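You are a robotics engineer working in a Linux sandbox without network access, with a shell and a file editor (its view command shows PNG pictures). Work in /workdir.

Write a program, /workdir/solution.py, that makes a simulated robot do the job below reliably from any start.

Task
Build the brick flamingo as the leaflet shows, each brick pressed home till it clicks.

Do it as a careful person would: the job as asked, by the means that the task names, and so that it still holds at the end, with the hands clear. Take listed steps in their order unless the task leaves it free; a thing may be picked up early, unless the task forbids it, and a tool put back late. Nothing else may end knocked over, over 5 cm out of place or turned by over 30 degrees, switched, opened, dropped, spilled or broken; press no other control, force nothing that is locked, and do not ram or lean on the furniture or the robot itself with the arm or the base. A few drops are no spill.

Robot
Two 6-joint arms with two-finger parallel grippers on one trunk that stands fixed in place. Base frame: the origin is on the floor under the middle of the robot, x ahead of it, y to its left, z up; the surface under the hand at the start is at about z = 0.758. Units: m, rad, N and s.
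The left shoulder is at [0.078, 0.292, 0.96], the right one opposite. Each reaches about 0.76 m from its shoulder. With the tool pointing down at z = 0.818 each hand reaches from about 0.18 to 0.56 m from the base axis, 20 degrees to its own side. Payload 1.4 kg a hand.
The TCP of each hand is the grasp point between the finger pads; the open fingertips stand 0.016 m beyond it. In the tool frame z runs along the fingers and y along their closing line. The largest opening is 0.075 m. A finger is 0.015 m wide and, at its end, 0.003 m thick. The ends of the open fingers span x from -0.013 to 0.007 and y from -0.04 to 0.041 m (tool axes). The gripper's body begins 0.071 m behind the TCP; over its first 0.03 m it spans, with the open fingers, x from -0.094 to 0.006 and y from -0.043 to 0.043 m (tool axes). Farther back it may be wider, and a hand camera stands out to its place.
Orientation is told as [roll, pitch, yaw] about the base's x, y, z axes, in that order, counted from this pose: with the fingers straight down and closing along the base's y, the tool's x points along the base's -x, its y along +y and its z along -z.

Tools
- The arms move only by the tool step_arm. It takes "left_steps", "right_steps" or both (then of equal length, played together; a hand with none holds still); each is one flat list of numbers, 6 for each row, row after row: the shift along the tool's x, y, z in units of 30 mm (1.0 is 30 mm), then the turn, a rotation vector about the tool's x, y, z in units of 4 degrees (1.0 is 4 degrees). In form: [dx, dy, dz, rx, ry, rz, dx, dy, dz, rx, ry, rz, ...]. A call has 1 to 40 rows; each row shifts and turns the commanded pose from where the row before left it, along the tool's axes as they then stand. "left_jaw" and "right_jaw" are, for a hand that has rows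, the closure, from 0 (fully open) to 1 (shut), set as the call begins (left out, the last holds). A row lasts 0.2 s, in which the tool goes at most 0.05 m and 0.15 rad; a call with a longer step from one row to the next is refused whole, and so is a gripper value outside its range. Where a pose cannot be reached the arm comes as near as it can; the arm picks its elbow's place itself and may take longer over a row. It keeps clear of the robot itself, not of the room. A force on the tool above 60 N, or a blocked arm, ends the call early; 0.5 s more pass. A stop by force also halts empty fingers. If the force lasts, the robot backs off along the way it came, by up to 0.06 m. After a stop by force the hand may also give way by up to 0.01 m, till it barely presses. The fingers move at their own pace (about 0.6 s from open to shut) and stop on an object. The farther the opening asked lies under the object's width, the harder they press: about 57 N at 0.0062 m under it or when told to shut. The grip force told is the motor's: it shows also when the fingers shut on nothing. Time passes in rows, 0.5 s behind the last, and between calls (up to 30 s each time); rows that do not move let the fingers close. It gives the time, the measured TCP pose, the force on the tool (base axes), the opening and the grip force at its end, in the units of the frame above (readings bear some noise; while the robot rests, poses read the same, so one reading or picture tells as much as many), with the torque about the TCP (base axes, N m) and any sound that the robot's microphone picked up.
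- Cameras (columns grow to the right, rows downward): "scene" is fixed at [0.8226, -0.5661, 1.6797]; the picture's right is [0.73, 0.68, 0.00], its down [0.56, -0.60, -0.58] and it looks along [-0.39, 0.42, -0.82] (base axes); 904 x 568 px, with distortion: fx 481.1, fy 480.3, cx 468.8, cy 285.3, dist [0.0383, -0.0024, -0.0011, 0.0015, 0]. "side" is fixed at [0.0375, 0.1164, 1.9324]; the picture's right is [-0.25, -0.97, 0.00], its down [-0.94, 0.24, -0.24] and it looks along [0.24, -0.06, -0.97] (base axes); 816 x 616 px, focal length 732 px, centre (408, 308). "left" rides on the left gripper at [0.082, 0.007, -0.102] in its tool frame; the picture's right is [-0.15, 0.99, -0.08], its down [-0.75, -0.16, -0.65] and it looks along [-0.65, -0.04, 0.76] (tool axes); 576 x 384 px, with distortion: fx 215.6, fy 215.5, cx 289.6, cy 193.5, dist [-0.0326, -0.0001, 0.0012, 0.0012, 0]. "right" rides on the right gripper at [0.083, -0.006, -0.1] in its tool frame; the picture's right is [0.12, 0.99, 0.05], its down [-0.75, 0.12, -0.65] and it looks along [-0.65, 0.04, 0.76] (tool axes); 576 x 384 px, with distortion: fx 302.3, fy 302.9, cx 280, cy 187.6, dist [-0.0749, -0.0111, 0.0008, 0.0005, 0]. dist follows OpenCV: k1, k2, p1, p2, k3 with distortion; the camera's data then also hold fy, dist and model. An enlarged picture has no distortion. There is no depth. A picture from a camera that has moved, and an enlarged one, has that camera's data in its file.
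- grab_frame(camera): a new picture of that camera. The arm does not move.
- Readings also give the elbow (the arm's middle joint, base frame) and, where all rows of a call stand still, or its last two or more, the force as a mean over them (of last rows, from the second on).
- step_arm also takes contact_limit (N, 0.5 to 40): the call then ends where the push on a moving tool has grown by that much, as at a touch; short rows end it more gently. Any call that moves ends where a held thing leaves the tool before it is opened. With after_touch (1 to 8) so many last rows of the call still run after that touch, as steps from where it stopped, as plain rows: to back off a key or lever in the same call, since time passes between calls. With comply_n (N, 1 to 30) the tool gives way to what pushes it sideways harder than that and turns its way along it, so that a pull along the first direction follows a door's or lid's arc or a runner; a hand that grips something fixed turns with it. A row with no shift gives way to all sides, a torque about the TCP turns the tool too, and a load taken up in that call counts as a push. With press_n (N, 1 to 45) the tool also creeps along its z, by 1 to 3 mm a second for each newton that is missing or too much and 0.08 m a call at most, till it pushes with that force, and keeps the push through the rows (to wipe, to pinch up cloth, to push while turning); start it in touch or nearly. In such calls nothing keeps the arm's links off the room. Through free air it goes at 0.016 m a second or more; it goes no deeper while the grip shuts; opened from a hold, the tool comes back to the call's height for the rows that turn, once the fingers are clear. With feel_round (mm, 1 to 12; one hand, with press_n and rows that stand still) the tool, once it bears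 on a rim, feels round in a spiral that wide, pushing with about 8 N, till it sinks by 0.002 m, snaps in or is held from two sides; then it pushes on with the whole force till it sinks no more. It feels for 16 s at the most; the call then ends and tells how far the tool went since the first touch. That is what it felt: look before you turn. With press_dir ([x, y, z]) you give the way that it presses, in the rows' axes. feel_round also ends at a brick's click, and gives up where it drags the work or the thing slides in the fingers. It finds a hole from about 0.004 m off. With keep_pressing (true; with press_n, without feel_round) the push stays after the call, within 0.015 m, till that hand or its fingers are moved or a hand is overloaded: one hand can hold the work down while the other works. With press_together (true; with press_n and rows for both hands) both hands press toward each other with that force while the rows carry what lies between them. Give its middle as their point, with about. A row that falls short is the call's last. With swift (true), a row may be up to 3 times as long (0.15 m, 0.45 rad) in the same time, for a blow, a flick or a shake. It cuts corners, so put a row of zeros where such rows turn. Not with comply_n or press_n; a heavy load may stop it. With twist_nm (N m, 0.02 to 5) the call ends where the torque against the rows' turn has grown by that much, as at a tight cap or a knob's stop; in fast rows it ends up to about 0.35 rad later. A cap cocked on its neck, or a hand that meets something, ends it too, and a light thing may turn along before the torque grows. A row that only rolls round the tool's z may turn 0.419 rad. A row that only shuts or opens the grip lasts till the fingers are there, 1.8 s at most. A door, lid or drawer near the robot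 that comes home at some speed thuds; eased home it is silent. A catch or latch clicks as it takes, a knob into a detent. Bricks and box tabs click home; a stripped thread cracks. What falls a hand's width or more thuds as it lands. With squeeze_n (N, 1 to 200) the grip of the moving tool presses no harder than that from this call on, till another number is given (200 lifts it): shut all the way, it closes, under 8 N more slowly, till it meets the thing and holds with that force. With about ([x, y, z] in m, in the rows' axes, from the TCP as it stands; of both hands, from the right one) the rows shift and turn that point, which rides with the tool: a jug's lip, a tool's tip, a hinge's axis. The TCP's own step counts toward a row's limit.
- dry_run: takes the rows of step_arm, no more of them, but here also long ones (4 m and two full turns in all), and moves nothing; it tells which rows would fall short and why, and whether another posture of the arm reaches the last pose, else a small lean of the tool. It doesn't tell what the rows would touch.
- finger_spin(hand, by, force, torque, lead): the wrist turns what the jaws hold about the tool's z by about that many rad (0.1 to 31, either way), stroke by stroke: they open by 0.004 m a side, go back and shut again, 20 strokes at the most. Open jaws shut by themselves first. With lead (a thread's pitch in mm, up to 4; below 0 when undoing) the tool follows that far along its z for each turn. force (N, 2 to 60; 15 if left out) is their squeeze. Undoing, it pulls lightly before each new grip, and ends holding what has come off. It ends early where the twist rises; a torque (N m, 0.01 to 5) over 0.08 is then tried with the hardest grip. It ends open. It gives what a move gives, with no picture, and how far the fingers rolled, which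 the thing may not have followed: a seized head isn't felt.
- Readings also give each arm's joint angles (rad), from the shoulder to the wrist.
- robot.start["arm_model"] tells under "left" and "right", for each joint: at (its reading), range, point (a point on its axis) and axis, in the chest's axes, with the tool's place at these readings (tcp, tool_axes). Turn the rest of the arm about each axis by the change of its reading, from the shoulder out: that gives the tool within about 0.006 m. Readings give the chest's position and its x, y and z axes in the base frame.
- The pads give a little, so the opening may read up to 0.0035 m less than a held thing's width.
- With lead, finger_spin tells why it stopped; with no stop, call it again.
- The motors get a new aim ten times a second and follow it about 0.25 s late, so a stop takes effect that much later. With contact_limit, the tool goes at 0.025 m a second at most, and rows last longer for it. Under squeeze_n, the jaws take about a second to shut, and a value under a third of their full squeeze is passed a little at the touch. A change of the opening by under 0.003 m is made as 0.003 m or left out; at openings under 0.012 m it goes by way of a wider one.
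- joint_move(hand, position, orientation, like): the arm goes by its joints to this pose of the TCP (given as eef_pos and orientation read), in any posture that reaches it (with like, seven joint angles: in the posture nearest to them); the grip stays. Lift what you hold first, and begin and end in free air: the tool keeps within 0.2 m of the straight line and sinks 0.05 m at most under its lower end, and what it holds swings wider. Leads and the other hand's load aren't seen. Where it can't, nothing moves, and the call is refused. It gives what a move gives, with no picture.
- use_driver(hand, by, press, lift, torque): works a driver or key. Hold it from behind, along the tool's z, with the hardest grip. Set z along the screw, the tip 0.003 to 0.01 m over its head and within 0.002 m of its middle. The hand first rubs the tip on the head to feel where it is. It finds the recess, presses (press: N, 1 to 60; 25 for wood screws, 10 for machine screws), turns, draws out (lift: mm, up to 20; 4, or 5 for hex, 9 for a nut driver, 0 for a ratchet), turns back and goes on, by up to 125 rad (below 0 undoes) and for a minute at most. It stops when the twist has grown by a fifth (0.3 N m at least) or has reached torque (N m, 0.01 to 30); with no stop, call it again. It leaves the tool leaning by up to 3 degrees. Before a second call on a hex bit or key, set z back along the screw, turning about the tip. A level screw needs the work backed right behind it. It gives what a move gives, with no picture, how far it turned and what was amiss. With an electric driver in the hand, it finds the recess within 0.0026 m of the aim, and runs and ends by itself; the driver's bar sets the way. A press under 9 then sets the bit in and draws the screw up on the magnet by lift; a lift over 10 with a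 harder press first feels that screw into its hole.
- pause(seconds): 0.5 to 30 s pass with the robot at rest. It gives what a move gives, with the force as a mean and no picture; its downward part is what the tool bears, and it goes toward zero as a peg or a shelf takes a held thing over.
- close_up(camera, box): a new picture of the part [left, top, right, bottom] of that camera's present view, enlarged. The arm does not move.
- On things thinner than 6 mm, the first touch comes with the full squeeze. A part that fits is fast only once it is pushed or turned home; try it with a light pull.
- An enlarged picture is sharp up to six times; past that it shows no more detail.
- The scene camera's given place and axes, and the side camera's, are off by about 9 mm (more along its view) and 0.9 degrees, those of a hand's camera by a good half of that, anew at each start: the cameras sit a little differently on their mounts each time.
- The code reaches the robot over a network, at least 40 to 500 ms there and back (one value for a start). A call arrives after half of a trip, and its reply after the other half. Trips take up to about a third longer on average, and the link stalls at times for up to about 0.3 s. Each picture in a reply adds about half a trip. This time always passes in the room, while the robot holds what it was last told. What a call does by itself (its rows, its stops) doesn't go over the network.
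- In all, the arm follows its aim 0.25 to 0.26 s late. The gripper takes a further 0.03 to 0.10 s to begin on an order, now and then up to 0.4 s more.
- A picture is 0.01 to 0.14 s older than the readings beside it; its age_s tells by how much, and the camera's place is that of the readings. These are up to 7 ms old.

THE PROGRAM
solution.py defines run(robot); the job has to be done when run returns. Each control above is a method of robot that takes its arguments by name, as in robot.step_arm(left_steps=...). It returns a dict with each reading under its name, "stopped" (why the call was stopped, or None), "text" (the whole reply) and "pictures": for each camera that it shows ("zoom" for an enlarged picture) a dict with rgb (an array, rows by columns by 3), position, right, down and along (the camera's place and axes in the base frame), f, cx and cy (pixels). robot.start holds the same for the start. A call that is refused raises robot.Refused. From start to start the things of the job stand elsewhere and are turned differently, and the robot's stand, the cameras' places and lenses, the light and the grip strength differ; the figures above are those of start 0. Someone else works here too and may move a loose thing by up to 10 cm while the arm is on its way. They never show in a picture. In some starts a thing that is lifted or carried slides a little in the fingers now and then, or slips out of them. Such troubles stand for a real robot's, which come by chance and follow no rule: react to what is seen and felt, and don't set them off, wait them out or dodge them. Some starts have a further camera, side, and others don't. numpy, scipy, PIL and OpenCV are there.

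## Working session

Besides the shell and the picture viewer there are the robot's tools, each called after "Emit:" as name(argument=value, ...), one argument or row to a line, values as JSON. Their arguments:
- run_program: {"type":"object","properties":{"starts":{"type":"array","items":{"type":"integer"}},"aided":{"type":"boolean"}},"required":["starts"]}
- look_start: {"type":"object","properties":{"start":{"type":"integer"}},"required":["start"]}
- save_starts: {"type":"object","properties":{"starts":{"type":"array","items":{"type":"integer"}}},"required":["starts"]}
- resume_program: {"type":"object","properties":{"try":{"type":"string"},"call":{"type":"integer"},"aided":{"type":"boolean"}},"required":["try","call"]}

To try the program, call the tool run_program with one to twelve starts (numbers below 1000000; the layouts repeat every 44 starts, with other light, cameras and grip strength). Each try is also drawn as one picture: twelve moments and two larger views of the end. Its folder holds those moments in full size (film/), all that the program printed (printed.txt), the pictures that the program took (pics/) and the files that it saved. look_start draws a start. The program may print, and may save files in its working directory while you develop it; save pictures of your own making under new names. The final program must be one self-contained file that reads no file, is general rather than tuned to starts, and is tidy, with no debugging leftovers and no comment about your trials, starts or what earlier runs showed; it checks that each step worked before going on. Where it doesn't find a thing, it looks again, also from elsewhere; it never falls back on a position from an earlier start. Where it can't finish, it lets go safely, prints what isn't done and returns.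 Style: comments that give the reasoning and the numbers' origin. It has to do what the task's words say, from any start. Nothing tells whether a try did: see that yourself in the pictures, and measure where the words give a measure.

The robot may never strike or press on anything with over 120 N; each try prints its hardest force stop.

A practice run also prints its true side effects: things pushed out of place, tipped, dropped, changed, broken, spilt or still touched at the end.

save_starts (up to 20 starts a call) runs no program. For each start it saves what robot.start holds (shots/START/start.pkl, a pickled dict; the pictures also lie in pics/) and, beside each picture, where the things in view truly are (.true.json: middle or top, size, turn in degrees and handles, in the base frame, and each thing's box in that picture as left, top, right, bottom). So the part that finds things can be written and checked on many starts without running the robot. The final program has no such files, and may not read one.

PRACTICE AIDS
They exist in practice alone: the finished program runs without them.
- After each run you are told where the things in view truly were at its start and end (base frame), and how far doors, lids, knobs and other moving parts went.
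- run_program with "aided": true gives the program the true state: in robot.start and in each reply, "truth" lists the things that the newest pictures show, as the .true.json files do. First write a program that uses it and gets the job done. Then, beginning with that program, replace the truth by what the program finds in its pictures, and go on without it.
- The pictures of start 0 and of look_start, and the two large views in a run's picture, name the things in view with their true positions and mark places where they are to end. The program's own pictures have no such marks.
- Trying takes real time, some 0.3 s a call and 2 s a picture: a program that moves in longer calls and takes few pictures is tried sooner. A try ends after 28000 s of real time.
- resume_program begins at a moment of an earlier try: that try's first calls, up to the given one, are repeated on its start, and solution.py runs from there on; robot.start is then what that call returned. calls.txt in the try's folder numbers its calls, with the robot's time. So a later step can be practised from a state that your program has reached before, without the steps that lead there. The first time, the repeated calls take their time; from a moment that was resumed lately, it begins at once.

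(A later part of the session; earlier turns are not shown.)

```bash
cd /workdir && python3 - <<'E'
import glob,re
for f in sorted(glob.glob('runs/0[3-5]*_start*/out.txt')):
    L=open(f).read().splitlines()
    for i,l in enumerate(L):
        if ' rake ' in l:
            nxt=L[i+1:i+14]
            h=[j for j,x in enumerate(nxt) if 'hooked' in x]
            if not h or any('-- state' in x for x in nxt[:h[0]]): 
                continue
            a=[x for x in nxt[h[0]:] if 'again' in x][:1]
            lb=[x for x in nxt[h[0]:] if 'left brick' in x][:1]
            print(f.split('/')[1], re.sub(r'\[[^\]]*\]$','',l)[:62], '|', re.sub(r'.*hooked','',nxt[h[0]]), '|', re.sub(r'.*brick','',lb[0]) if lb else '', '|', re.sub(r'.*(\d\.\d (True|False)).*',r'\1',a[0]) if a else '')
E
```

```text
036_start109 #507 rake right red slope [213 -382 760] [38 14 0.00]  |  [0.41 -1.30 2.03] |  | #518    again red slope 0.803 True [-22 -6.66 0.95] 0.644 ((red slope 141)) 141
036_start109 #763 rake right pink 2x2 plate [543 -336 761] [-130 0.00 0.00] |  [0.13 0.98 0.44] |  | #777    again pink 2x2 plate 0.00791 False [4.84 2.00 5.59] 6.95 () -92.2
036_start112 #367 rake left white slope [788 185 761] [-100 84 0.00]  |  [1.74 2.65 1.24] |  | #382    again white slope 0.845 True [-7.76 -1.65 -9.10] 0.902 ((white slope 152)) 152
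041_start145 #429 rake left white slope [249 57 766] [35 61 0.00]  |  [0.13 -0.87 1.78] |  0.93 [0.49 -0.92 -2.46 -0.65 -0.81 0.95] | #444    again white slope 0.856 True [-0.13 -7.55 -0.10] 0.457 ((white slope 124)) 124
042_start151 #641 rake left black slope [701 326 755] [-31 26 0.00]  |  [2.73 0.99 1.48] |  1 [2.86 2.58 -1.95 -4.02 -1.16 0.57] | #657    again black slope 0.905 True [6.81 -12 -0.43] 0.816 ((black slope 163)) 163
042_start153 #1083 rake right pink 2x2 plate [516 -359 759] [-122 44 0.00]  |  [-0.85 1.94 1.93] |  0.232 [13 -2.35 4.68 -1.53 -24 6.84] | #1096    again pink 2x2 plate 0.00902 False [-7.33 8.51 3.37] 11.1 () -72.1
042_start153 #1106 rake right pink 2x2 plate [503 -354 758] [-54 -45 0.00]  |  [1.24 0.27 0.41] |  0.84 [-1.09 -1.91 0.85 -1.67 -0.60 -0.13] | #1122    again pink 2x2 plate 0.871 True [2.26 4.05 0.85] 0.534 ((pink 2x2 plate 132)) 132
042_start156 #356 rake left white slope [789 189 760] [-77 64 0.00]  |  [-0.57 2.08 0.20] |  0.893 [-1.37 -2.11 -2.36 -2.60 -1.25 0.43] | #374    again white slope 0.861 True [-17 -4.12 -4.59] 1 ((white slope 130)) 131
043_start153 #489 rake right red slope [213 -382 758] [26 -15 0.00]  |  [-0.10 -0.92 2.55] |  0.98 [-0.67 -1.53 -3.37 -3.26 1.37 0.75] | #502    again red slope 0.814 True [-18 5.29 0.18] 1.06 ((red slope 131)) 131
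043_start153 #502 rake right red slope [221 -390 760] [16 58 0.00]  |  [0.32 -0.90 3.02] |  0.952 [0.66 -1.15 -3.58 -0.61 -0.55 -0.74] | #515    again red slope 0.82 True [-3.11 -3.38 -0.68] 1.9 ((red slope 132)) 132
043_start153 #751 rake right pink 2x2 plate [516 -359 758] [-7.76 -29 0.00] |  [0.79 0.80 0.96] |  0.823 [-0.99 -2.35 0.96 0.09 -0.55 -0.10] | #767    again pink 2x2 plate 0.911 True [2.69 6.78 -1.41] 0.614 ((pink 2x2 plate 147)) 147
043_start153 #767 rake right pink 2x2 plate [509 -383 758] [-7.76 -29 0.00] |  [1.97 -0.37 2.66] |  0.947 [-0.65 -3.62 -2.70 -1.54 -1.04 0.02] | #782    again pink 2x2 plate 0.856 True [2.15 4.03 3.01] 2.46 ((pink 2x2 plate 146)) 146
043_start163 #440 rake right red slope [615 -41 750] [-7.76 -29 0.00]  |  [-1.86 0.12 -1.70] |  1.01 [-3.02 -0.10 2.07 -0.48 0.23 -6.65] | #456    again red slope 0.933 True [-3.81 15 0.47] 8.16 ((red slope 146)) 145
043_start163 #456 rake left red slope [606 -58 752] [-29 -7.76 0.00]  |  [1.93 -0.86 2.95] |  0.123 [9.64 11 -14 4.16 -6.25 4.09] | #476    again red slope 0.439 False [6.09 -13 -6.76] 2.9 ((red slope 143)) 12.9
044_start155 #715 rake right white 1x2 brick [341 42 759] [-16 -58 0.00]  |  [-0.86 0.55 3.10] |  0.967 [-0.14 -0.17 -2.45 -0.74 -0.20 -0.58] | #728    again white 1x2 brick 0.943 True [-3.44 3.81 -0.62] 0.997 ((white 1x2 brick 121)) 120
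044_start165 #387 rake left white slope [625 368 764] [-52 -30 0.00]  |  [0.32 -0.82 1.77] |  0.875 [0.02 1.36 -3.53 -0.18 0.65 14] | #400    again white slope 0.701 True [8.08 3.49 4.76] 2.49 ((white slope 127)) 127
044_start176 #491 rake right red slope [540 -569 755] [-58 16 0.00]  |  [-1.08 -0.48 1.31] |  0.929 [-0.51 -0.06 -3.52 -0.15 0.09 -0.15] | #507    again red slope 0.776 True [7.71 -1.64 -2.84] 1.66 ((red slope 135)) 135
044_start180 #271 rake left orange round brick [732 477 756] [-30 0.00 0.00 |  [2.01 4.91 1.29] |  0.881 [-0.53 -3.20 -2.22 -1.74 0.64 0.25] | #287    again orange round brick 0.818 True [4.16 1.44 -1.14] 0.467 ((orange round brick 113)) 113
045_start195 #608 rake left black slope [700 327 755] [-21 21 0.00]  |  [1.59 2.36 1.72] |  0.976 [3.02 1.54 -1.74 -1.97 -1.31 0.66] | #623    again black slope 0.84 True [0.58 -9.39 1.56] 0.917 ((black slope 163)) 163
047_start200 #364 rake left white slope [789 191 761] [-85 85 0.00]  |  [-0.65 1.13 -0.72] |  0.196 [-15 2.04 26 3.50 -1.54 -2.73] | #382    again white slope 0.0793 False [11 -11 -0.61] 8.59 () -43.5
048_start200 #364 rake left white slope [789 191 761] [-85 85 0.00]  |  [-0.39 -0.10 0.38] |  0.824 [-0.94 1.02 -3.12 -1.75 -1.18 0.13] | #382    again white slope 0.855 True [-19 -8.35 -10] 0.939 ((white slope 136)) 136
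048_start200 #392 rake left white slope [685 262 759] [-26 15 0.00]  |  [1.02 -0.03 2.50] |  0.225 [-1.39 -5.62 38 2.01 0.48 7.71] | #408    again white slope 0.707 True [8.00 -6.58 4.24] 1.56 ((white slope 149)) 149
048_start200 #408 rake left white slope [670 274 762] [-30 0.00 0.00]  |  [-0.29 0.35 2.35] |  0.386 [17 0.85 24 -2.84 -2.47 4.42] | #424    again white slope 0.246 False [8.05 17 -3.56] 3.64 ((white slope 138)) -28.8
050_start224 #306 rake left orange round brick [731 478 756] [-58 16 0.00]  |  [1.47 1.53 1.20] |  0.85 [-2.62 -0.37 -1.46 -0.68 -1.40 0.43] | #325    again orange round brick 0.861 True [8.59 -0.42 0.52] 1.21 ((orange round brick 126) (white 1x2 brick 125)) 126
050_start241 #809 rake right pink 2x2 plate [518 -361 760] [-7.76 -29 0.00] |  [-2.47 -0.03 1.35] |  0.679 [0.87 0.98 -3.28 0.11 -1.31 2.83] | #826    again pink 2x2 plate 0.862 True [-2.13 4.80 -0.96] 0.844 ((pink 2x2 plate 125)) 125
050_start241 #826 rake right pink 2x2 plate [507 -383 760] [-7.76 -29 0.00] |  [-1.00 1.46 -1.32] |  0.736 [0.67 -0.72 1.94 -0.74 -0.68 0.00] | #845    again pink 2x2 plate 0.859 True [3.45 4.17 -4.18] 0.674 ((pink 2x2 plate 130)) 130
050_start243 #664 rake left black slope [570 14 759] [0.00 60 0.00]  |  [1.07 -0.77 2.58] |  1.01 [-1.72 0.36 -2.95 2.58 -0.06 -0.46] | #683    again black slope 0.708 True [-3.01 -13 3.51] 0.581 ((black slope 112)) 113
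050_start244 #320 rake left pink 2x6 brick [578 189 761] [-30 52 0.00]  |  [-0.68 -0.19 2.49] |  0.921 [2.88 3.85 -0.97 0.35 1.18 0.42] | #337    again pink 2x6 brick 0.849 True [2.42 -12 -2.19] 0.278 () 356
050_start244 #417 rake left white slope [799 188 756] [-85 85 0.00]  |  [0.67 -0.02 1.27] |  0.944 [0.96 1.22 -3.02 -0.56 -0.85 -0.01] | #434    again white slope 0.739 True [-13 -3.56 -6.82] 0.79 ((white slope 143)) 143
050_start251 #416 rake right red slope [615 -41 751] [-7.76 -29 0.00]  |  [-0.67 -0.08 0.79] |  1.03 [-4.32 1.58 -2.74 -7.68 1.41 6.08] | #431    again red slope 0.828 True [-3.90 16 -3.78] 0.534 ((red slope 133)) 133
050_start251 #448 rake left red slope [611 -53 753] [-52 -30 0.00]  |  [1.64 -2.50 2.59] |  0.144 [2.18 1.74 5.52 1.94 1.33 -1.70] | #469    again red slope 0.116 False [12 15 1.88] 4.49 ((red slope 86)) -52.1
050_start251 #469 rake right red slope [587 -65 747] [16 -58 0.00]  |  [-0.71 1.31 1.61] |  0.802 [-0.61 7.07 -7.40 0.50 -2.62 -0.88] | #488    again red slope 0.882 True [-1.82 7.75 1.07] 0.724 ((red slope 107)) 107
050_start251 #708 rake right pink 2x2 plate [574 -205 753] [-52 30 0.00]  |  [-0.35 0.95 0.51] |  0.968 [-1.44 2.06 0.60 -0.49 -1.07 0.06] | #727    again pink 2x2 plate 0.915 True [5.01 -7.33 -2.10] 0.401 ((pink 2x2 plate 139)) 139
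050_start288 #358 rake left pink 2x6 brick [568 179 764] [-30 52 0.00]  |  [0.83 -0.80 2.96] |  0.912 [4.55 3.59 -0.30 0.05 1.49 1.99] | #377    again pink 2x6 brick 0.804 True [2.59 -17 -3.17] 0.374 ((pink 2x6 brick 334)) 334
050_start288 #531 rake left white slope [783 181 764] [-104 60 0.00]  |  [-0.96 -0.61 -0.05] |  0.881 [0.24 -1.45 -3.36 -1.30 -0.50 1.23] | #545    again white slope 0.815 True [-10 -6.53 -11] 0.818 ((white slope 152)) 152
050_start288 #559 rake left white slope [663 240 761] [30 0.00 0.00]  |  [-0.83 0.91 2.23] |  1.05 [-1.38 0.04 -1.42 -0.46 -1.15 -0.58] | #573    again white slope 0.702 True [-5.66 -3.21 6.85] 1.76 ((white slope 117)) 117
052_start42 #353 rake left pink 2x6 brick [715 343 762] [-21 -21 0.00]  |  [0.59 -0.90 0.11] |  0.843 [-1.22 -0.71 -2.28 -1.57 -0.46 4.55] | #370    again pink 2x6 brick 0.834 True [7.57 9.71 0.30] 0.167 ((pink 2x6 brick 303)) 303
052_start42 #370 rake left pink 2x6 brick [700 331 758] [-7.76 29 0.00]  |  [1.09 -1.07 -0.28] |  1 [1.67 -0.57 -0.40 -1.62 2.07 2.81] | #388    again pink 2x6 brick 0.896 True [6.86 -18 1.92] 0.774 ((pink 2x6 brick 367) (pink 2x6 brick 367)) 367
052_start42 #388 rake left pink 2x6 brick [698 346 759] [-15 -26 0.00]  |  [-0.08 -1.84 -0.95] |  0.838 [1.75 1.65 -0.56 -0.48 -0.87 -2.04] | #407    again pink 2x6 brick 0.893 True [10 8.29 -0.35] 1.41 ((pink 2x6 brick 363)) 364
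052_start86 #307 rake left pink 2x6 brick [711 341 759] [-21 -21 0.00]  |  [-0.90 0.21 -1.87] |  0.915 [-2.39 -0.29 1.54 -0.47 -0.41 5.13] | #324    again pink 2x6 brick 0.892 True [5.53 12 1.38] 0.771 ((pink 2x6 brick 340)) 357
052_start86 #324 rake left pink 2x6 brick [696 330 759] [0.00 30 0.00]  |  [0.76 1.88 0.84] |  0.95 [1.62 -2.29 -0.40 -0.81 2.01 1.99] | #341    again pink 2x6 brick 0.895 True [1.22 -10 1.37] 0.683 ((pink 2x6 brick 373)) 373
052_start86 #345 rake left pink 2x6 brick [702 354 764] [-26 -15 0.00]  |  [0.07 2.36 1.00] |  0.824 [-3.37 7.88 -0.32 -1.40 0.02 -0.71] | #360    again pink 2x6 brick 0.852 True [16 12 -0.01] 1.54 ((pink 2x6 brick 318)) 318
052_start86 #472 rake right pink 2x4 brick [744 -376 767] [-52 -30 0.00]  |  [0.08 -0.47 2.03] |  0.798 [-1.90 5.33 0.83 -0.71 -0.37 4.54] | #491    again pink 2x4 brick 0.864 True [4.70 13 -1.38] 0.256 ((pink 2x4 brick 246)) 246
053_start42 #460 rake right pink 2x4 brick [759 -377 757] [-52 -30 0.00]  |  [1.48 -0.83 1.72] |  0.827 [-0.89 4.72 -1.76 -1.11 0.56 -0.22] | #479    again pink 2x4 brick 0.716 True [4.88 11 0.61] 0.859 ((pink 2x4 brick 189)) 189
054_start174 #339 rake left pink 2x6 brick [714 343 759] [0.00 -60 0.00]  |  [-0.58 1.60 -0.87] |  0.839 [-2.72 -0.67 1.38 0.43 -0.56 -0.14] | #358    again pink 2x6 brick 0.702 True [-1.12 11 1.69] 1.12 ((pink 2x6 brick 250)) 250
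054_start174 #373 rake left pink 2x6 brick [715 291 758] [16 58 0.00]  |  [0.71 1.29 -0.29] |  0.958 [0.44 -0.31 -1.69 -0.54 1.12 0.24] | #392    again pink 2x6 brick 0.708 True [1.52 -5.59 0.33] 0.495 ((pink 2x6 brick 246)) 246
054_start174 #407 rake left pink 2x6 brick [721 349 758] [-23 -87 0.00]  |  [4.42 3.00 1.54] |  0.743 [-4.03 -3.47 1.01 0.54 0.40 -1.21] | #424    again pink 2x6 brick 0.829 True [1.63 12 1.34] 1.02 ((pink 2x6 brick 332)) 332
054_start174 #439 rake left pink 2x6 brick [709 276 759] [-30 -52 0.00]  |  [3.31 -0.31 3.59] |  0.608 [1.38 -7.68 3.48 -3.11 -2.20 2.58] | #458    again pink 2x6 brick 0.666 True [4.73 8.09 -0.50] 3.82 ((pink 2x6 brick 256)) 256
054_start218 #424 rake right pink 2x4 brick [765 -370 758] [-52 -30 0.00]  |  [0.14 -1.76 1.62] |  0.774 [0.35 5.30 -1.17 -0.11 0.39 -1.15] | #438    again pink 2x4 brick 0.885 True [0.10 5.74 -4.53] 0.942 ((pink 2x4 brick 263)) 263
054_start253 #396 rake left white slope [631 372 764] [-52 -30 0.00]  |  [-0.13 -1.23 -1.18] |  0.871 [-0.59 -1.46 0.77 -0.81 -1.05 1.12] | #414    again white slope 0.856 True [6.59 7.43 -0.92] 2.86 ((white slope 115)) 116
054_start262 #451 rake right pink 2x4 brick [777 -380 758] [-87 -23 0.00]  |  [0.80 -1.35 1.20] |  0.872 [-0.10 2.25 -2.01 -0.66 0.64 -0.07] | #464    again pink 2x4 brick 0.761 True [2.97 3.54 -0.58] 1.01 ((pink 2x4 brick 187)) 187
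054_start297 #378 rake left white slope [636 369 765] [-42 -42 0.00]  |  [-0.75 2.48 -2.32] |  0.912 [1.45 -1.57 2.18 -1.09 -1.36 0.73] | #394    again white slope 0.85 True [6.05 16 -0.58] 2.17 ((white slope 116)) 116
054_start332 #399 rake left white slope [788 184 759] [-104 60 0.00]  |  [1.33 0.21 2.87] |  0.853 [-0.05 0.38 -2.63 -1.65 -0.74 0.52] | #416    again white slope 0.851 True [-12 -0.40 -8.36] 0.766 ((white slope 133)) 133
055_start295 #427 rake right red slope [617 -43 749] [-26 -15 0.00]  |  [-0.37 -0.04 2.36] |  0.354 [-2.69 1.27 26 -2.03 -2.30 -4.01] | #444    again red slope 0.196 False [-0.63 9.44 2.45] 11.1 () 20.5
055_start306 #407 rake right pink 2x4 brick [745 -379 758] [-26 -15 0.00]  |  [-0.06 0.35 2.26] |  0.808 [0.08 -0.40 -2.48 -1.69 0.81 0.15] | #428    again pink 2x4 brick 0.933 True [1.75 5.36 0.60] 0.238 ((pink 2x4 brick 261)) 261
055_start306 #453 rake right pink 2x4 brick [769 -371 757] [-87 -23 0.00]  |  [-0.12 -1.09 0.37] |  0.82 [0.40 -0.83 -1.29 0.20 -1.40 -1.18] | #472    again pink 2x4 brick 0.788 True [1.19 3.76 -0.47] 0.283 ((pink 2x4 brick 216)) 216
055_start306 #472 rake right pink 2x4 brick [686 -387 757] [-58 -16 0.00]  |  [1.26 -0.31 -1.13] |  0.982 [-1.46 1.79 1.12 -0.07 -1.23 2.19] | #489    again pink 2x4 brick 0.903 True [6.27 2.70 -0.41] 0.674 ((pink 2x4 brick 277)) 277
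055_start350 #419 rake right pink 2x4 brick [745 -376 756] [-26 -15 0.00]  |  [-0.36 1.05 2.19] |  0.919 [-0.52 -1.00 -1.39 -0.77 0.39 0.34] | #438    again pink 2x4 brick 0.947 True [2.12 8.12 -0.87] 0.754 ((pink 2x4 brick 278)) 278
055_start376 #399 rake left white slope [789 187 758] [-104 60 0.00]  |  [0.77 1.35 1.72] |  0.798 [-0.37 0.71 -3.28 -0.47 -1.08 -0.35] | #420    again white slope 0.756 True [-8.95 -3.04 -10] 0.778 ((white slope 130)) 130
055_start83 #523 rake right pink 2x4 brick [749 -263 767] [-30 52 0.00]  |  [-0.46 0.67 1.83] |  0.929 [3.90 5.76 -0.28 0.31 1.18 0.32] | #542    again pink 2x4 brick 0.774 True [11 -18 1.04] 8.32 ((pink 2x4 brick 240)) 240
```

```bash
cd /workdir && cat src/c_fit.py; cat src/g_bench.py
```

```text
from b_shapes import *


# ----------------------------------------------------------------------------
# Pictures, and fitting shapes to their edges
# ----------------------------------------------------------------------------

def told_frame(data):
    """A camera's frame as its data give it: x right, y down, z along the view."""
    axes = np.array([data["right"], data["down"], data["along"]], float).T
    return frame(Rotation.from_matrix(axes).as_matrix(), data["position"])


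def picture_from(data, camera=None, screens=()):
    centre = data["cx"] - 0.5, data["cy"] - 0.5        # counted from the first pixel's middle
    return Picture(data["rgb"], data["f"], centre, told_frame(data) if camera is None else camera, screens)


class Picture:
    """An undistorted picture."""

    def __init__(self, rgb, f, centre, camera, screens=()):
        self.rgb = np.asarray(rgb, np.float32)
        self.size = np.array(self.rgb.shape[1::-1])
        self.f, self.centre = f, np.asarray(centre, float)
        self.camera = camera                  # best known frame of the camera in the room
        self.screens = list(screens)          # (solid, frame in the camera) of what rides in front
        self.cache = {}
        # Where the picture is burnt out no edge can show, so its absence counts for little.
        self.legible = np.float32(np.where(self.smooth(0.8).min(2) > 243, 0.2, 1))

    def project(self, points):
        return points[..., :2] / np.maximum(points[..., 2:], 1e-3) * self.f + self.centre

    def rays(self, pixels):
        xy = (np.asarray(pixels, float) - self.centre) / self.f
        return np.concatenate([xy, np.ones_like(xy[..., :1])], -1)

    def inside(self, pixels, margin=2):
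        return ((pixels >= margin) & (pixels <= self.size - 1 - margin)).all(-1)

    def smooth(self, sigma):
        if sigma not in self.cache:
            self.cache[sigma] = cv2.GaussianBlur(self.rgb, (0, 0), sigma)
        return self.cache[sigma]

    def faint(self, brightness):
        """The colour change per pixel at which an edge begins to count."""
        return 1.2 + 0.012 * brightness

    def directions(self, spread):
        """Edge direction at each pixel as (cos, sin) of twice its angle, so that
        light-to-dark equals dark-to-light; near zero where there is no edge."""
        key = ("directions", spread)
        if key not in self.cache:
            image = self.smooth(0.8)
            gx, gy = (cv2.Scharr(image, -1, *d, scale=1 / 32) for d in ((1, 0), (0, 1)))
            xx, yy, xy = (gx * gx).sum(2), (gy * gy).sum(2), (gx * gy).sum(2)
            power = xx + yy
            scale = 0.6 * power + 0.4 * cv2.GaussianBlur(power, (0, 0), 1.5)
            scale += (1.5 * self.faint(image.mean(2))) ** 2
            field = np.dstack([(xx - yy) / scale, 2 * xy / scale])
            self.cache[key] = cv2.GaussianBlur(field, (0, 0), spread) if spread else field
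        return self.cache[key]


def sample(image, pixels):
    """Image values at an (n, m, 2) array of pixel positions."""
    return cv2.remap(image, np.asarray(pixels, np.float32), None, cv2.INTER_LINEAR,
                     borderMode=cv2.BORDER_REPLICATE)


class Outline:
    """The visible edges of a rigid group of bricks.

    parts: (shape, frame in the group) pairs; pose: the group in the camera
    frame; screens: (solid, frame in the camera) pairs that may stand in front.
    """

    def __init__(self, picture, parts, pose, screens=(), most=2500):
        self.picture = picture
        eye, found = inv(pose)[:3, 3], []
        for index, (shape, T) in enumerate(parts):
            points, tangents, on_stud = shape.edges(apply(inv(T), eye))
            found.append((apply(T, points), tangents @ T[:3, :3].T, on_stud,
                          np.full(len(points), index)))
        points, tangents, on_stud, part = (np.concatenate(column) for column in zip(*found))
        keep = np.flatnonzero(picture.inside(picture.project(apply(pose, points))))
        others = [(solid, inv(pose) @ T) for solid, T in [*screens, *picture.screens]]
        for solid, T in others + (list(parts) if len(parts) > 1 else []):
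            keep = keep[~solid.hides(apply(inv(T), points[keep]), apply(inv(T), eye))]
        self.share = len(keep) / max(len(points), 1)
        if len(keep) > most:
            keep = keep[np.linspace(0, len(keep) - 1, most).astype(int)]
        self.points, self.tangents = points[keep], tangents[keep]
        self.on_stud, self.part = on_stud[keep], part[keep]

    def __len__(self):
        return len(self.points)

    def draw(self, pose):
        """Pixels, edge normals, and weights that discount foreshortened edges."""
        X, t = apply(pose, self.points), self.tangents @ pose[:3, :3].T
        along = t[:, :2] - X[:, :2] / X[:, 2:] * t[:, 2:]
        weight = np.minimum(np.linalg.norm(along, axis=1), 1)
        return self.picture.project(X), unit(along)[:, ::-1] * [1, -1], weight

    def agreement(self, pose, offsets=((0, 0),), spread=0):
        """How well each point's edge direction matches the picture's, from -1
        to 1, for each pixel offset; and the points' weights."""
        pixels, normals, weight = self.draw(pose)
        field = sample(self.picture.directions(spread), pixels[:, None] + np.asarray(offsets))
        nx, ny = normals[:, :1], normals[:, 1:]
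        return field[..., 0] * (nx * nx - ny * ny) + field[..., 1] * 2 * nx * ny, weight

    def score(self, pose, chosen=slice(None)):
        """Mean agreement: about 0 by chance, above 0.4 for a good fit."""
        if len(self.points[chosen]) < 10:
            return 0.0
        match, weight = self.agreement(pose)
        weight *= sample(self.picture.legible, [self.draw(pose)[0]])[0]
        return float(weight[chosen] @ match[chosen, 0] / weight[chosen].sum())

    def slide(self, pose, radius, step=2.0):
        """The best (score, pose) among shifts across the view within radius (m)."""
        if len(self) < 10:
            return 0.0, pose
        middle = apply(pose, self.points.mean(0))
        reach = max(radius * self.picture.f / middle[2], step)
        grid = np.arange(-int(reach / step), int(reach / step) + 1) * step
        offsets = np.stack(np.meshgrid(grid, grid), -1).reshape(-1, 2)
        offsets = offsets[np.hypot(*offsets.T) <= reach + step / 2]
        match, weight = self.agreement(pose, offsets, step / 2)
        scores = weight @ match / weight.sum()
        best = int(scores.argmax())
        return float(scores[best]), shift(*offsets[best] * middle[2] / self.picture.f) @ pose

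    def nearby_edges(self, pixels, normals, reach):
        """Offsets along each normal at which the picture has an edge, with
        their strengths between 0 and 1."""
        steps = np.arange(-reach - 2, reach + 3, dtype=float)
        line = pixels[:, None] + steps[:, None] * normals[:, None]
        side = normals[:, None, ::-1] * [1.2, -1.2]
        image = self.picture.smooth(0.7)
        left, middle, right = (sample(image, line + k * side) for k in (-1, 0, 1))
        profile = (left + middle + right) / 3
        slope = np.linalg.norm(profile[:, 2:] - profile[:, :-2], axis=2) / 2
        before, here, after = slope[:, :-2], slope[:, 1:-1], slope[:, 2:]
        crosswise = np.linalg.norm(right - left, axis=2)[:, 2:-2] / 2.4
        faint = self.picture.faint(profile[:, 2:-2].mean(2))
        strength = here ** 2 / (here ** 2 + 3 * crosswise ** 2 + (1.5 * faint) ** 2)
        strength *= ((here > before) & (here >= after)) * strength
        strength *= np.sqrt(here / (here.max(1, keepdims=True) + 1e-6))
        fraction = (before - after) / (2 * np.minimum(before - 2 * here + after, -1e-6))
        return steps[2:-2] + np.clip(fraction, -0.5, 0.5), strength


def belief(*spreads):
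    """Information matrix for standard deviations of a frame's six freedoms."""
    return np.diag(1 / np.square(np.hstack([np.broadcast_to(s, 3) for s in spreads])))


class Fit:
    """Refines the pose of a group of bricks until its edges lie on the picture's.

    prior is a (pose, information) pair in the group's own axes. Each round
    looks for edges near the drawn ones and narrows how far they may be off.
    """

    def __init__(self, picture, parts, pose, screens=(), prior=None, blur=3.0):
        expected, trust = prior or (pose, belief(20 * MM, 10 * DEG))
        self.pose, self.outline = pose, Outline(picture, parts, pose, screens)
        for count, width in enumerate(np.geomspace(blur, 0.7, 5)):
            if count == 3:
                self.outline = Outline(picture, parts, self.pose, screens)
            if len(self.outline) < 20:
                break
            self.improve(width, expected, trust)
        self.score = self.outline.score(self.pose)
        # Summed over the edges, so that a whole brick beats a part of itself.
        self.evidence = (self.score - 0.4) * len(self.outline)

    def improve(self, width, expected, trust):
        outline = self.outline
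        pixels, normals, weight = outline.draw(self.pose)
        offsets, strength = outline.nearby_edges(pixels, normals, int(2 * width + 2))
        X = apply(self.pose, outline.points)
        push = np.c_[normals, -(normals * X[:, :2]).sum(1) / X[:, 2]] * outline.picture.f / X[:, 2:]
        push = push @ self.pose[:3, :3]
        J = np.c_[push, np.cross(outline.points, push)]
        # Neighbouring points share their errors (bevels, shadows), so each
        # counts as if it were uncertain by a pixel plus 0.3 mm.
        weight = weight / (1 + width ** 2 / 2 + (0.3 * MM * outline.picture.f / X[:, 2]) ** 2)
        to_prior, step = to_twist(inv(self.pose) @ expected), np.zeros(6)
        for _ in range(6):
            chance = strength * np.exp(-0.5 * ((offsets - (J @ step)[:, None]) / width) ** 2)
            chance /= chance.sum(1, keepdims=True) + 0.15
            information = J.T @ (J * (weight * chance.sum(1))[:, None])
            pull = J.T @ (weight * (chance * offsets).sum(1))
            step = np.linalg.solve(information + trust, pull + trust @ to_prior)
        self.pose = self.pose @ from_twist(step)
from f_calib import *


# ----------------------------------------------------------------------------
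# What stands on the table, and the room that a hand needs
# ----------------------------------------------------------------------------

CELL = 1.25 * MM                # of the maps of the work area
MAP_SIZE = np.round((WORK_AREA[1] - WORK_AREA[0]) / CELL).astype(int)
CLUTTER_HEIGHT = 15 * MM        # tray rims, pencils and the like
# Room taken by the gripper's rack and motor (tool axes), from its data sheet and pictures.
GRIPPER_BODY = Convex(lattice([-0.11, 0.014], [-0.075, 0.075], [-0.3, -0.04]))


def cells_of(points):
    return np.rint((points[..., :2] - WORK_AREA[0]) / CELL).astype(np.int32)


def read_map(chart, points):
    cells = np.clip(cells_of(points), 0, MAP_SIZE - 1)
    return chart[cells[..., 1], cells[..., 0]]


def blank_map(value=0, kind=np.uint8):
    return np.full(MAP_SIZE[::-1], value, kind)


def paint(chart, corners, value, margin=0.0):
    hull = cv2.convexHull(cells_of(corners))
    cv2.fillConvexPoly(chart, hull, value)
    if margin:
        cv2.polylines(chart, [hull], True, value, int(2 * margin / CELL))
    return chart


def tidied(mask, cracks, specks):
    """The mask without the cracks, and then the specks, under so many cells wide."""
    closed = cv2.morphologyEx(mask, cv2.MORPH_CLOSE, np.ones((cracks, cracks)))
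    return cv2.morphologyEx(closed, cv2.MORPH_OPEN, np.ones((specks, specks)))


def without_dabs(mask, size):
    """Marks under this size are paint on the table, or shadows."""
    _, labels, boxes, _ = cv2.connectedComponentsWithStats(mask)
    return mask * (boxes[:, 2:4].max(1) * CELL >= size)[labels]


def tint_edges(rgb, width):
    """Wood grain and shadows change the brightness; things change the hue, too."""
    tint = 1.15 * np.log(rgb + 10) - np.log(rgb.mean(2, keepdims=True) + 10)
    return np.uint8(cv2.morphologyEx(tint, cv2.MORPH_GRADIENT, np.ones((width, width))).max(2) > 0.085)


def places_of(rows, columns, height):
    """The points of the room over a block of a map's cells."""
    y, x = np.mgrid[rows, columns] * CELL
    return np.float32(np.dstack([x, y, 0 * x]) + np.r_[WORK_AREA[0], height])


def distance_map(taken):
    return cv2.distanceTransform(np.uint8(taken == 0), cv2.DIST_L2, 5) * CELL


def clearance(relief, placed):
    """For each set of points, how high the lowest one stays over what lies under it."""
    return (placed[..., 2] - read_map(relief, placed)).min(-1)


def hidden(relief, eyes, target):
    """For each eye, whether something higher than a brick stands between it and the target."""
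    sight = np.linspace(target, eyes, 40)
    behind = np.maximum(sight[..., 2], target[2] + 35 * MM) < read_map(relief, sight)
    return (behind | (near_trunk(sight) > 0.4)).any(0)


def clear_part(arm, picture):
    """A mask of the pixels at which a hand's camera sees past the hand."""
    pixels = lattice(*[np.arange(2, n, 4) for n in picture.size[::-1]])[:, ::-1]
    ahead = apply(arm.mount, picture.rays(pixels))
    clear = picture.inside(pixels, 4)
    for solid in (Jaws(arm.gap), GRIPPER_BODY):
        clear &= ~solid.hides(ahead, arm.mount[:3, 3])
    return cv2.resize(cv2.erode(np.uint8(clear).reshape(len(range(2, picture.size[1], 4)), -1), np.ones((5, 5))),
                      tuple(picture.size))


def find_leaflet(views, table):
    """The leaflet as a staircase of boxes. It is an A3 sheet that leans back on
    a stand, and it is where the pictures are paler inside such a rim than outside."""
    half, height, slope = 0.21, 0.297, 65 * DEG

    def rim(inset):
        points = np.vstack([lattice([inset, height - inset], np.linspace(-0.18, 0.18, 8), [0]),
                            lattice(np.linspace(0.03, 0.26, 6), [inset - half, half - inset], [0])])
        return np.float32(apply(spin(EY, -slope), points))

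    def contrast(stands):
        total = 0
        for picture, clear in views:
            pale = np.log(10 + cv2.morphologyEx(picture.smooth(0.8).min(2), cv2.MORPH_CLOSE, np.ones((5, 5))))
            inner, outer = (picture.project(apply(np.float32(inv(picture.camera) @ stands), rim(inset)))
                            for inset in (12 * MM, -12 * MM))
            total += (np.clip(sample(pale, inner) - sample(pale, outer), -0.25, 0.25)
                      * sample(clear, inner) * sample(clear, outer)).sum(1)
        return total

    stands = np.array([shift(*place) for place in lattice(np.arange(0.44, 0.8, 0.01), np.arange(-0.3, 0.3, 0.012), [table])])
    rows = [stands @ spin(EZ, yaw * DEG) for yaw in range(-30, 31, 3)]
    scores = np.array([contrast(row) for row in rows])
    stand = np.vstack(rows)[scores.argmax()]
    trace("leaflet", stand[:2, 3] / MM, yaw_of(stand) / DEG, scores.max(), scores[:, np.linalg.norm(stands[:, :3, 3] - stand[:3, 3], axis=1) > 0.05].max())  # DEV
    return [apply(stand, lattice([(top - 0.02) / np.tan(slope), 0.25], [-half - 0.01, half + 0.01], [top]))
            for top in np.arange(0.02, 0.29, 0.02)]


class Brick:
    def __init__(self, shape, pose):
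        self.shape, self.pose = shape, pose
        self.approached = False                # whether its sides have been seen from between the fingers


class Bench:
    """What is known about the table."""

    def __init__(self):
        self.table = 0.758                     # the robot's data give it to a centimetre
        self.plate = None
        self.built = FLAMINGO[:1]
        self.loose = []
        self.tried = []                        # tool poses that have not got the present step done
        self.clutter, self.seen_closely = blank_map(), blank_map()
        self.eyes, self.seen_from = [], blank_map()     # the camera place behind each mapped cell
        self.top = blank_map(1)                # where there surely is table underneath
        # Till the table is surveyed, the hands stay high and near the robot.
        self.fixed = [lattice([0, 1], [-1, 1], [self.table + 0.09]), lattice([0.58, 1], [-1, 1], [self.table + 0.35])]

    def things(self, without=(), parts=None, plate=None):
        """(shape, frame) of the loose bricks and the model; other parts or another plate show what is to come."""
        plate = self.plate if plate is None else plate
        things = [(brick.shape, brick.pose) for brick in self.loose if brick not in without]
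        if plate is not None:
            things += [(shape, plate @ slot) for shape, slot in (self.built if parts is None else parts)]
        return things

    def relief(self, without=(), margin=0.0, parts=None, plate=None):
        """A map of the heights of everything known."""
        solids = self.fixed + [solid for shape, T in self.things(without, parts, plate) for solid in shape.solids(T)]
        chart = blank_map(self.table, np.float32)
        for corners in sorted(solids, key=lambda corners: corners[:, 2].max()):
            paint(chart, corners, float(corners[:, 2].max()), margin)
        return chart

    def chart(self, views):
        """Map the leaflet and the low clutter from wide pictures, each with its clear part."""
        places = places_of(*map(slice, MAP_SIZE[::-1]), self.table + 6 * MM)
        nearest = blank_map(9, np.float32)
        colours = np.zeros(places.shape, np.float32)  # DEV
        for picture, clear in views:
            ahead = apply(np.float32(inv(picture.camera)), places)
            pixels, distance = picture.project(ahead), np.linalg.norm(ahead, axis=2)
            better = (distance < nearest) & (sample(clear, pixels) > 0)
            edges = tint_edges(sample(picture.smooth(0.8), pixels), 5)
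            nearest[better], self.clutter[better], self.seen_from[better] = distance[better], edges[better], len(self.eyes)
            colours[better] = sample(picture.smooth(0.8), pixels)[better] + 10  # DEV
            self.eyes.append(picture.camera[:3, 3])
        self.fixed = find_leaflet(views, self.table)
        keep("chart", colours=np.uint8(np.clip(colours - 10, 0, 255)))  # DEV

    def chart_round(self, brick, picture, clear):
        """Map more finely, from a close picture, what the fingers would meet beside a brick."""
        corners = cells_of(brick.pose[:3, 3] + np.outer([-1, 1], brick.shape.reach + 32 * MM))
        block = tuple(slice(*ends) for ends in np.clip(corners, 0, MAP_SIZE).T[::-1])
        ahead = apply(inv(picture.camera), places_of(*block, brick.pose[2, 3] + 10 * MM))
        pixels, cell = picture.project(ahead), CELL * picture.f / ahead[..., 2].mean()

        def hidden_by(things, margin):
            mask = np.zeros_like(clear)
            for shape, T in things:
                outline = picture.project(np.vstack(shape.solids(inv(picture.camera) @ T))).clip(-9999, 9999)
                cv2.fillConvexPoly(mask, cv2.convexHull(np.int32(outline)), 1)
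            return cv2.dilate(sample(mask, pixels), np.ones((2 * round(margin / CELL) + 1,) * 2))

        own, others = hidden_by([(brick.shape, brick.pose)], 2.5 * MM), hidden_by(self.things([brick]), 8 * MM)
        seen = sample(clear, pixels) & ~others & ~own
        found = without_dabs(tidied(tint_edges(sample(picture.smooth(cell / 2), pixels), 3) & seen, 7, 3), 28 * MM)
        seen |= paint(blank_map(), apply(brick.pose, brick.shape.corners), 1, 2.5 * MM)[block]
        self.clutter[block] = np.where(seen, found, self.clutter[block])
        self.seen_closely[block] |= seen

    def take_stock(self):
        """Bricks and plate will move, so they come off the clutter map. The
        table is convex, so it lies under everything between them."""
        things, covered = self.things(), blank_map()
        for shape, T in things:
            eye, corners = self.eyes[read_map(self.seen_from, T[:3, 3])], np.vstack(shape.solids(T))
            shadow = eye + (corners - eye) * (self.table + 6 * MM - eye[2]) / (corners[:, 2:] - eye[2])
            paint(covered, shadow, 1, 9 * MM)
        self.clutter = np.where(self.seen_closely, self.clutter, without_dabs(tidied(self.clutter & ~covered, 5, 7), 18 * MM))
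        self.top = paint(blank_map(), np.vstack([apply(T, shape.sole) for shape, T in things]), 1)

    def free_room(self, relief):
        """A map of the distance to the nearest thing or the table's known end."""
        return distance_map((relief > self.table + MM) | (self.clutter > 0)
                            | (distance_map(self.top) > 10 * MM))
```

```bash
cd /workdir && grep -H "slipped out\|held thing left" runs/0[1-5]*/out.txt | cut -c1-150; for r in 039_start134 042_start155 043_start155 043_start159 046_start200; do echo == $r; grep -E "INTERRUPTED|CLINGS|rake|BUILT" runs/$r/out.txt | tail -4 | cut -c1-160; done; python3 dev/plans.py 055_start295:427 2>&1 | tail -20; cat dev/plans.py dev/st.py
```

```text
runs/036_start109/out.txt:#759 INTERRUPTED the pink 2x2 plate slipped out
runs/042_start150/out.txt:#183 INTERRUPTED the left arm stopped: stopped in row 15 (left hand): the held thing left the tool; the commanded pose is no
runs/043_start155/out.txt:#592 INTERRUPTED the left arm stopped: stopped in row 6 (left hand): the held thing left the tool; the commanded pose is now
runs/050_start288/out.txt:#138 INTERRUPTED the left arm stopped: stopped in row 18 (left hand): the held thing left the tool; the commanded pose is no
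runs/055_start83/out.txt:#514 INTERRUPTED the right arm stopped: stopped in row 6 (right hand): the held thing left the tool; the commanded pose is no
== 039_start134
#548 BUILT 7
#612 BUILT 8
#650 BUILT 9
#697 BUILT 10
== 042_start155
#1226 BUILT 12
#1268 INTERRUPTED the white 1x2 brick is no longer there
#1512 INTERRUPTED the white 1x2 brick is no longer there
#1599 INTERRUPTED the white 1x2 brick is no longer there
== 043_start155
#575 INTERRUPTED the orange round brick lies otherwise than was thought
#592 INTERRUPTED the left arm stopped: stopped in row 6 (left hand): the held thing left the tool; the commanded pose is now the measured one
#1031 BUILT 3
#1063 BUILT 4
== 043_start159
#597 BUILT 2
#625 BUILT 3
#656 BUILT 4
#684 BUILT 5
== 046_start200
055_start295:427 red slope cost 21.2 right lean [40.43] skew [15.01] wall [19.2] rake [-25.98 -15.     0.  ]
import sys,re,glob,time; sys.path.insert(0,'/workdir/dev')
from st import *
for a in sys.argv[1:]:
    run,n=a.split(':'); j=state(run,int(n)); sh=FLAMINGO[len(j.bench.built)][0]
    for b in j.bench.loose:
        if b.shape is sh:
            r=Route(j.bench,j.arms,b); c=r.plan(); g=Grips(sh,[r.grip]); k=best_rake(j.bench,j.arms,b)
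            print(a,sh.name,'cost %.1f'%c,r.arm.hand,'lean',g.lean/DEG,'skew',g.skew/DEG,'wall',g.wall/MM,'rake',k and k[2]/MM)
"""offline state loader"""
import sys; sys.path.insert(0,'/workdir/dev')
from cal_data import *
from viz import *
import devtools, k_build
from k_build import *
def state(run,n,C=None):
    devtools.S.robot=Fake(C or {0:read_first(run)}); j=devtools.restore(run,n,Builder); devtools.S.robot=None; return j
def read_first(run):
    with open(f'/workdir/runs/{run}/log.pkl','rb') as f: return pickle.load(f)
def mapview(run,B,extra=None,w=900,crop=None):
    colours=list(notes(run,'chart'))[-1]['colours']
    im=colours[...,::-1].copy(); im[B.clutter>0]=(im[B.clutter>0]*.4+np.array([0,0,150])).astype(np.uint8)
    cv2.drawContours(im,cv2.findContours(B.top,cv2.RETR_EXTERNAL,cv2.CHAIN_APPROX_SIMPLE)[0],-1,(255,255,0),1)
    for s in B.fixed[:1]: cv2.polylines(im,[cv2.convexHull(cells_of(s))],True,(255,0,0),2)
    for sh,T in [(b.shape,b.pose) for b in B.loose]+[(BASE,B.plate)]+(extra or []): cv2.polylines(im,[cv2.convexHull(cells_of(apply(T,sh.corners)))],True,(0,255,0),2)
    im=np.ascontiguousarray(im.transpose(1,0,2)[::-1,::-1]); return cv2.resize(im,(w,w*im.shape[0]//im.shape[1]),interpolation=cv2.INTER_AREA)
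devtools.S.quiet=Falsegrep: runs/046_start200/out.txt: No such file or directory
```

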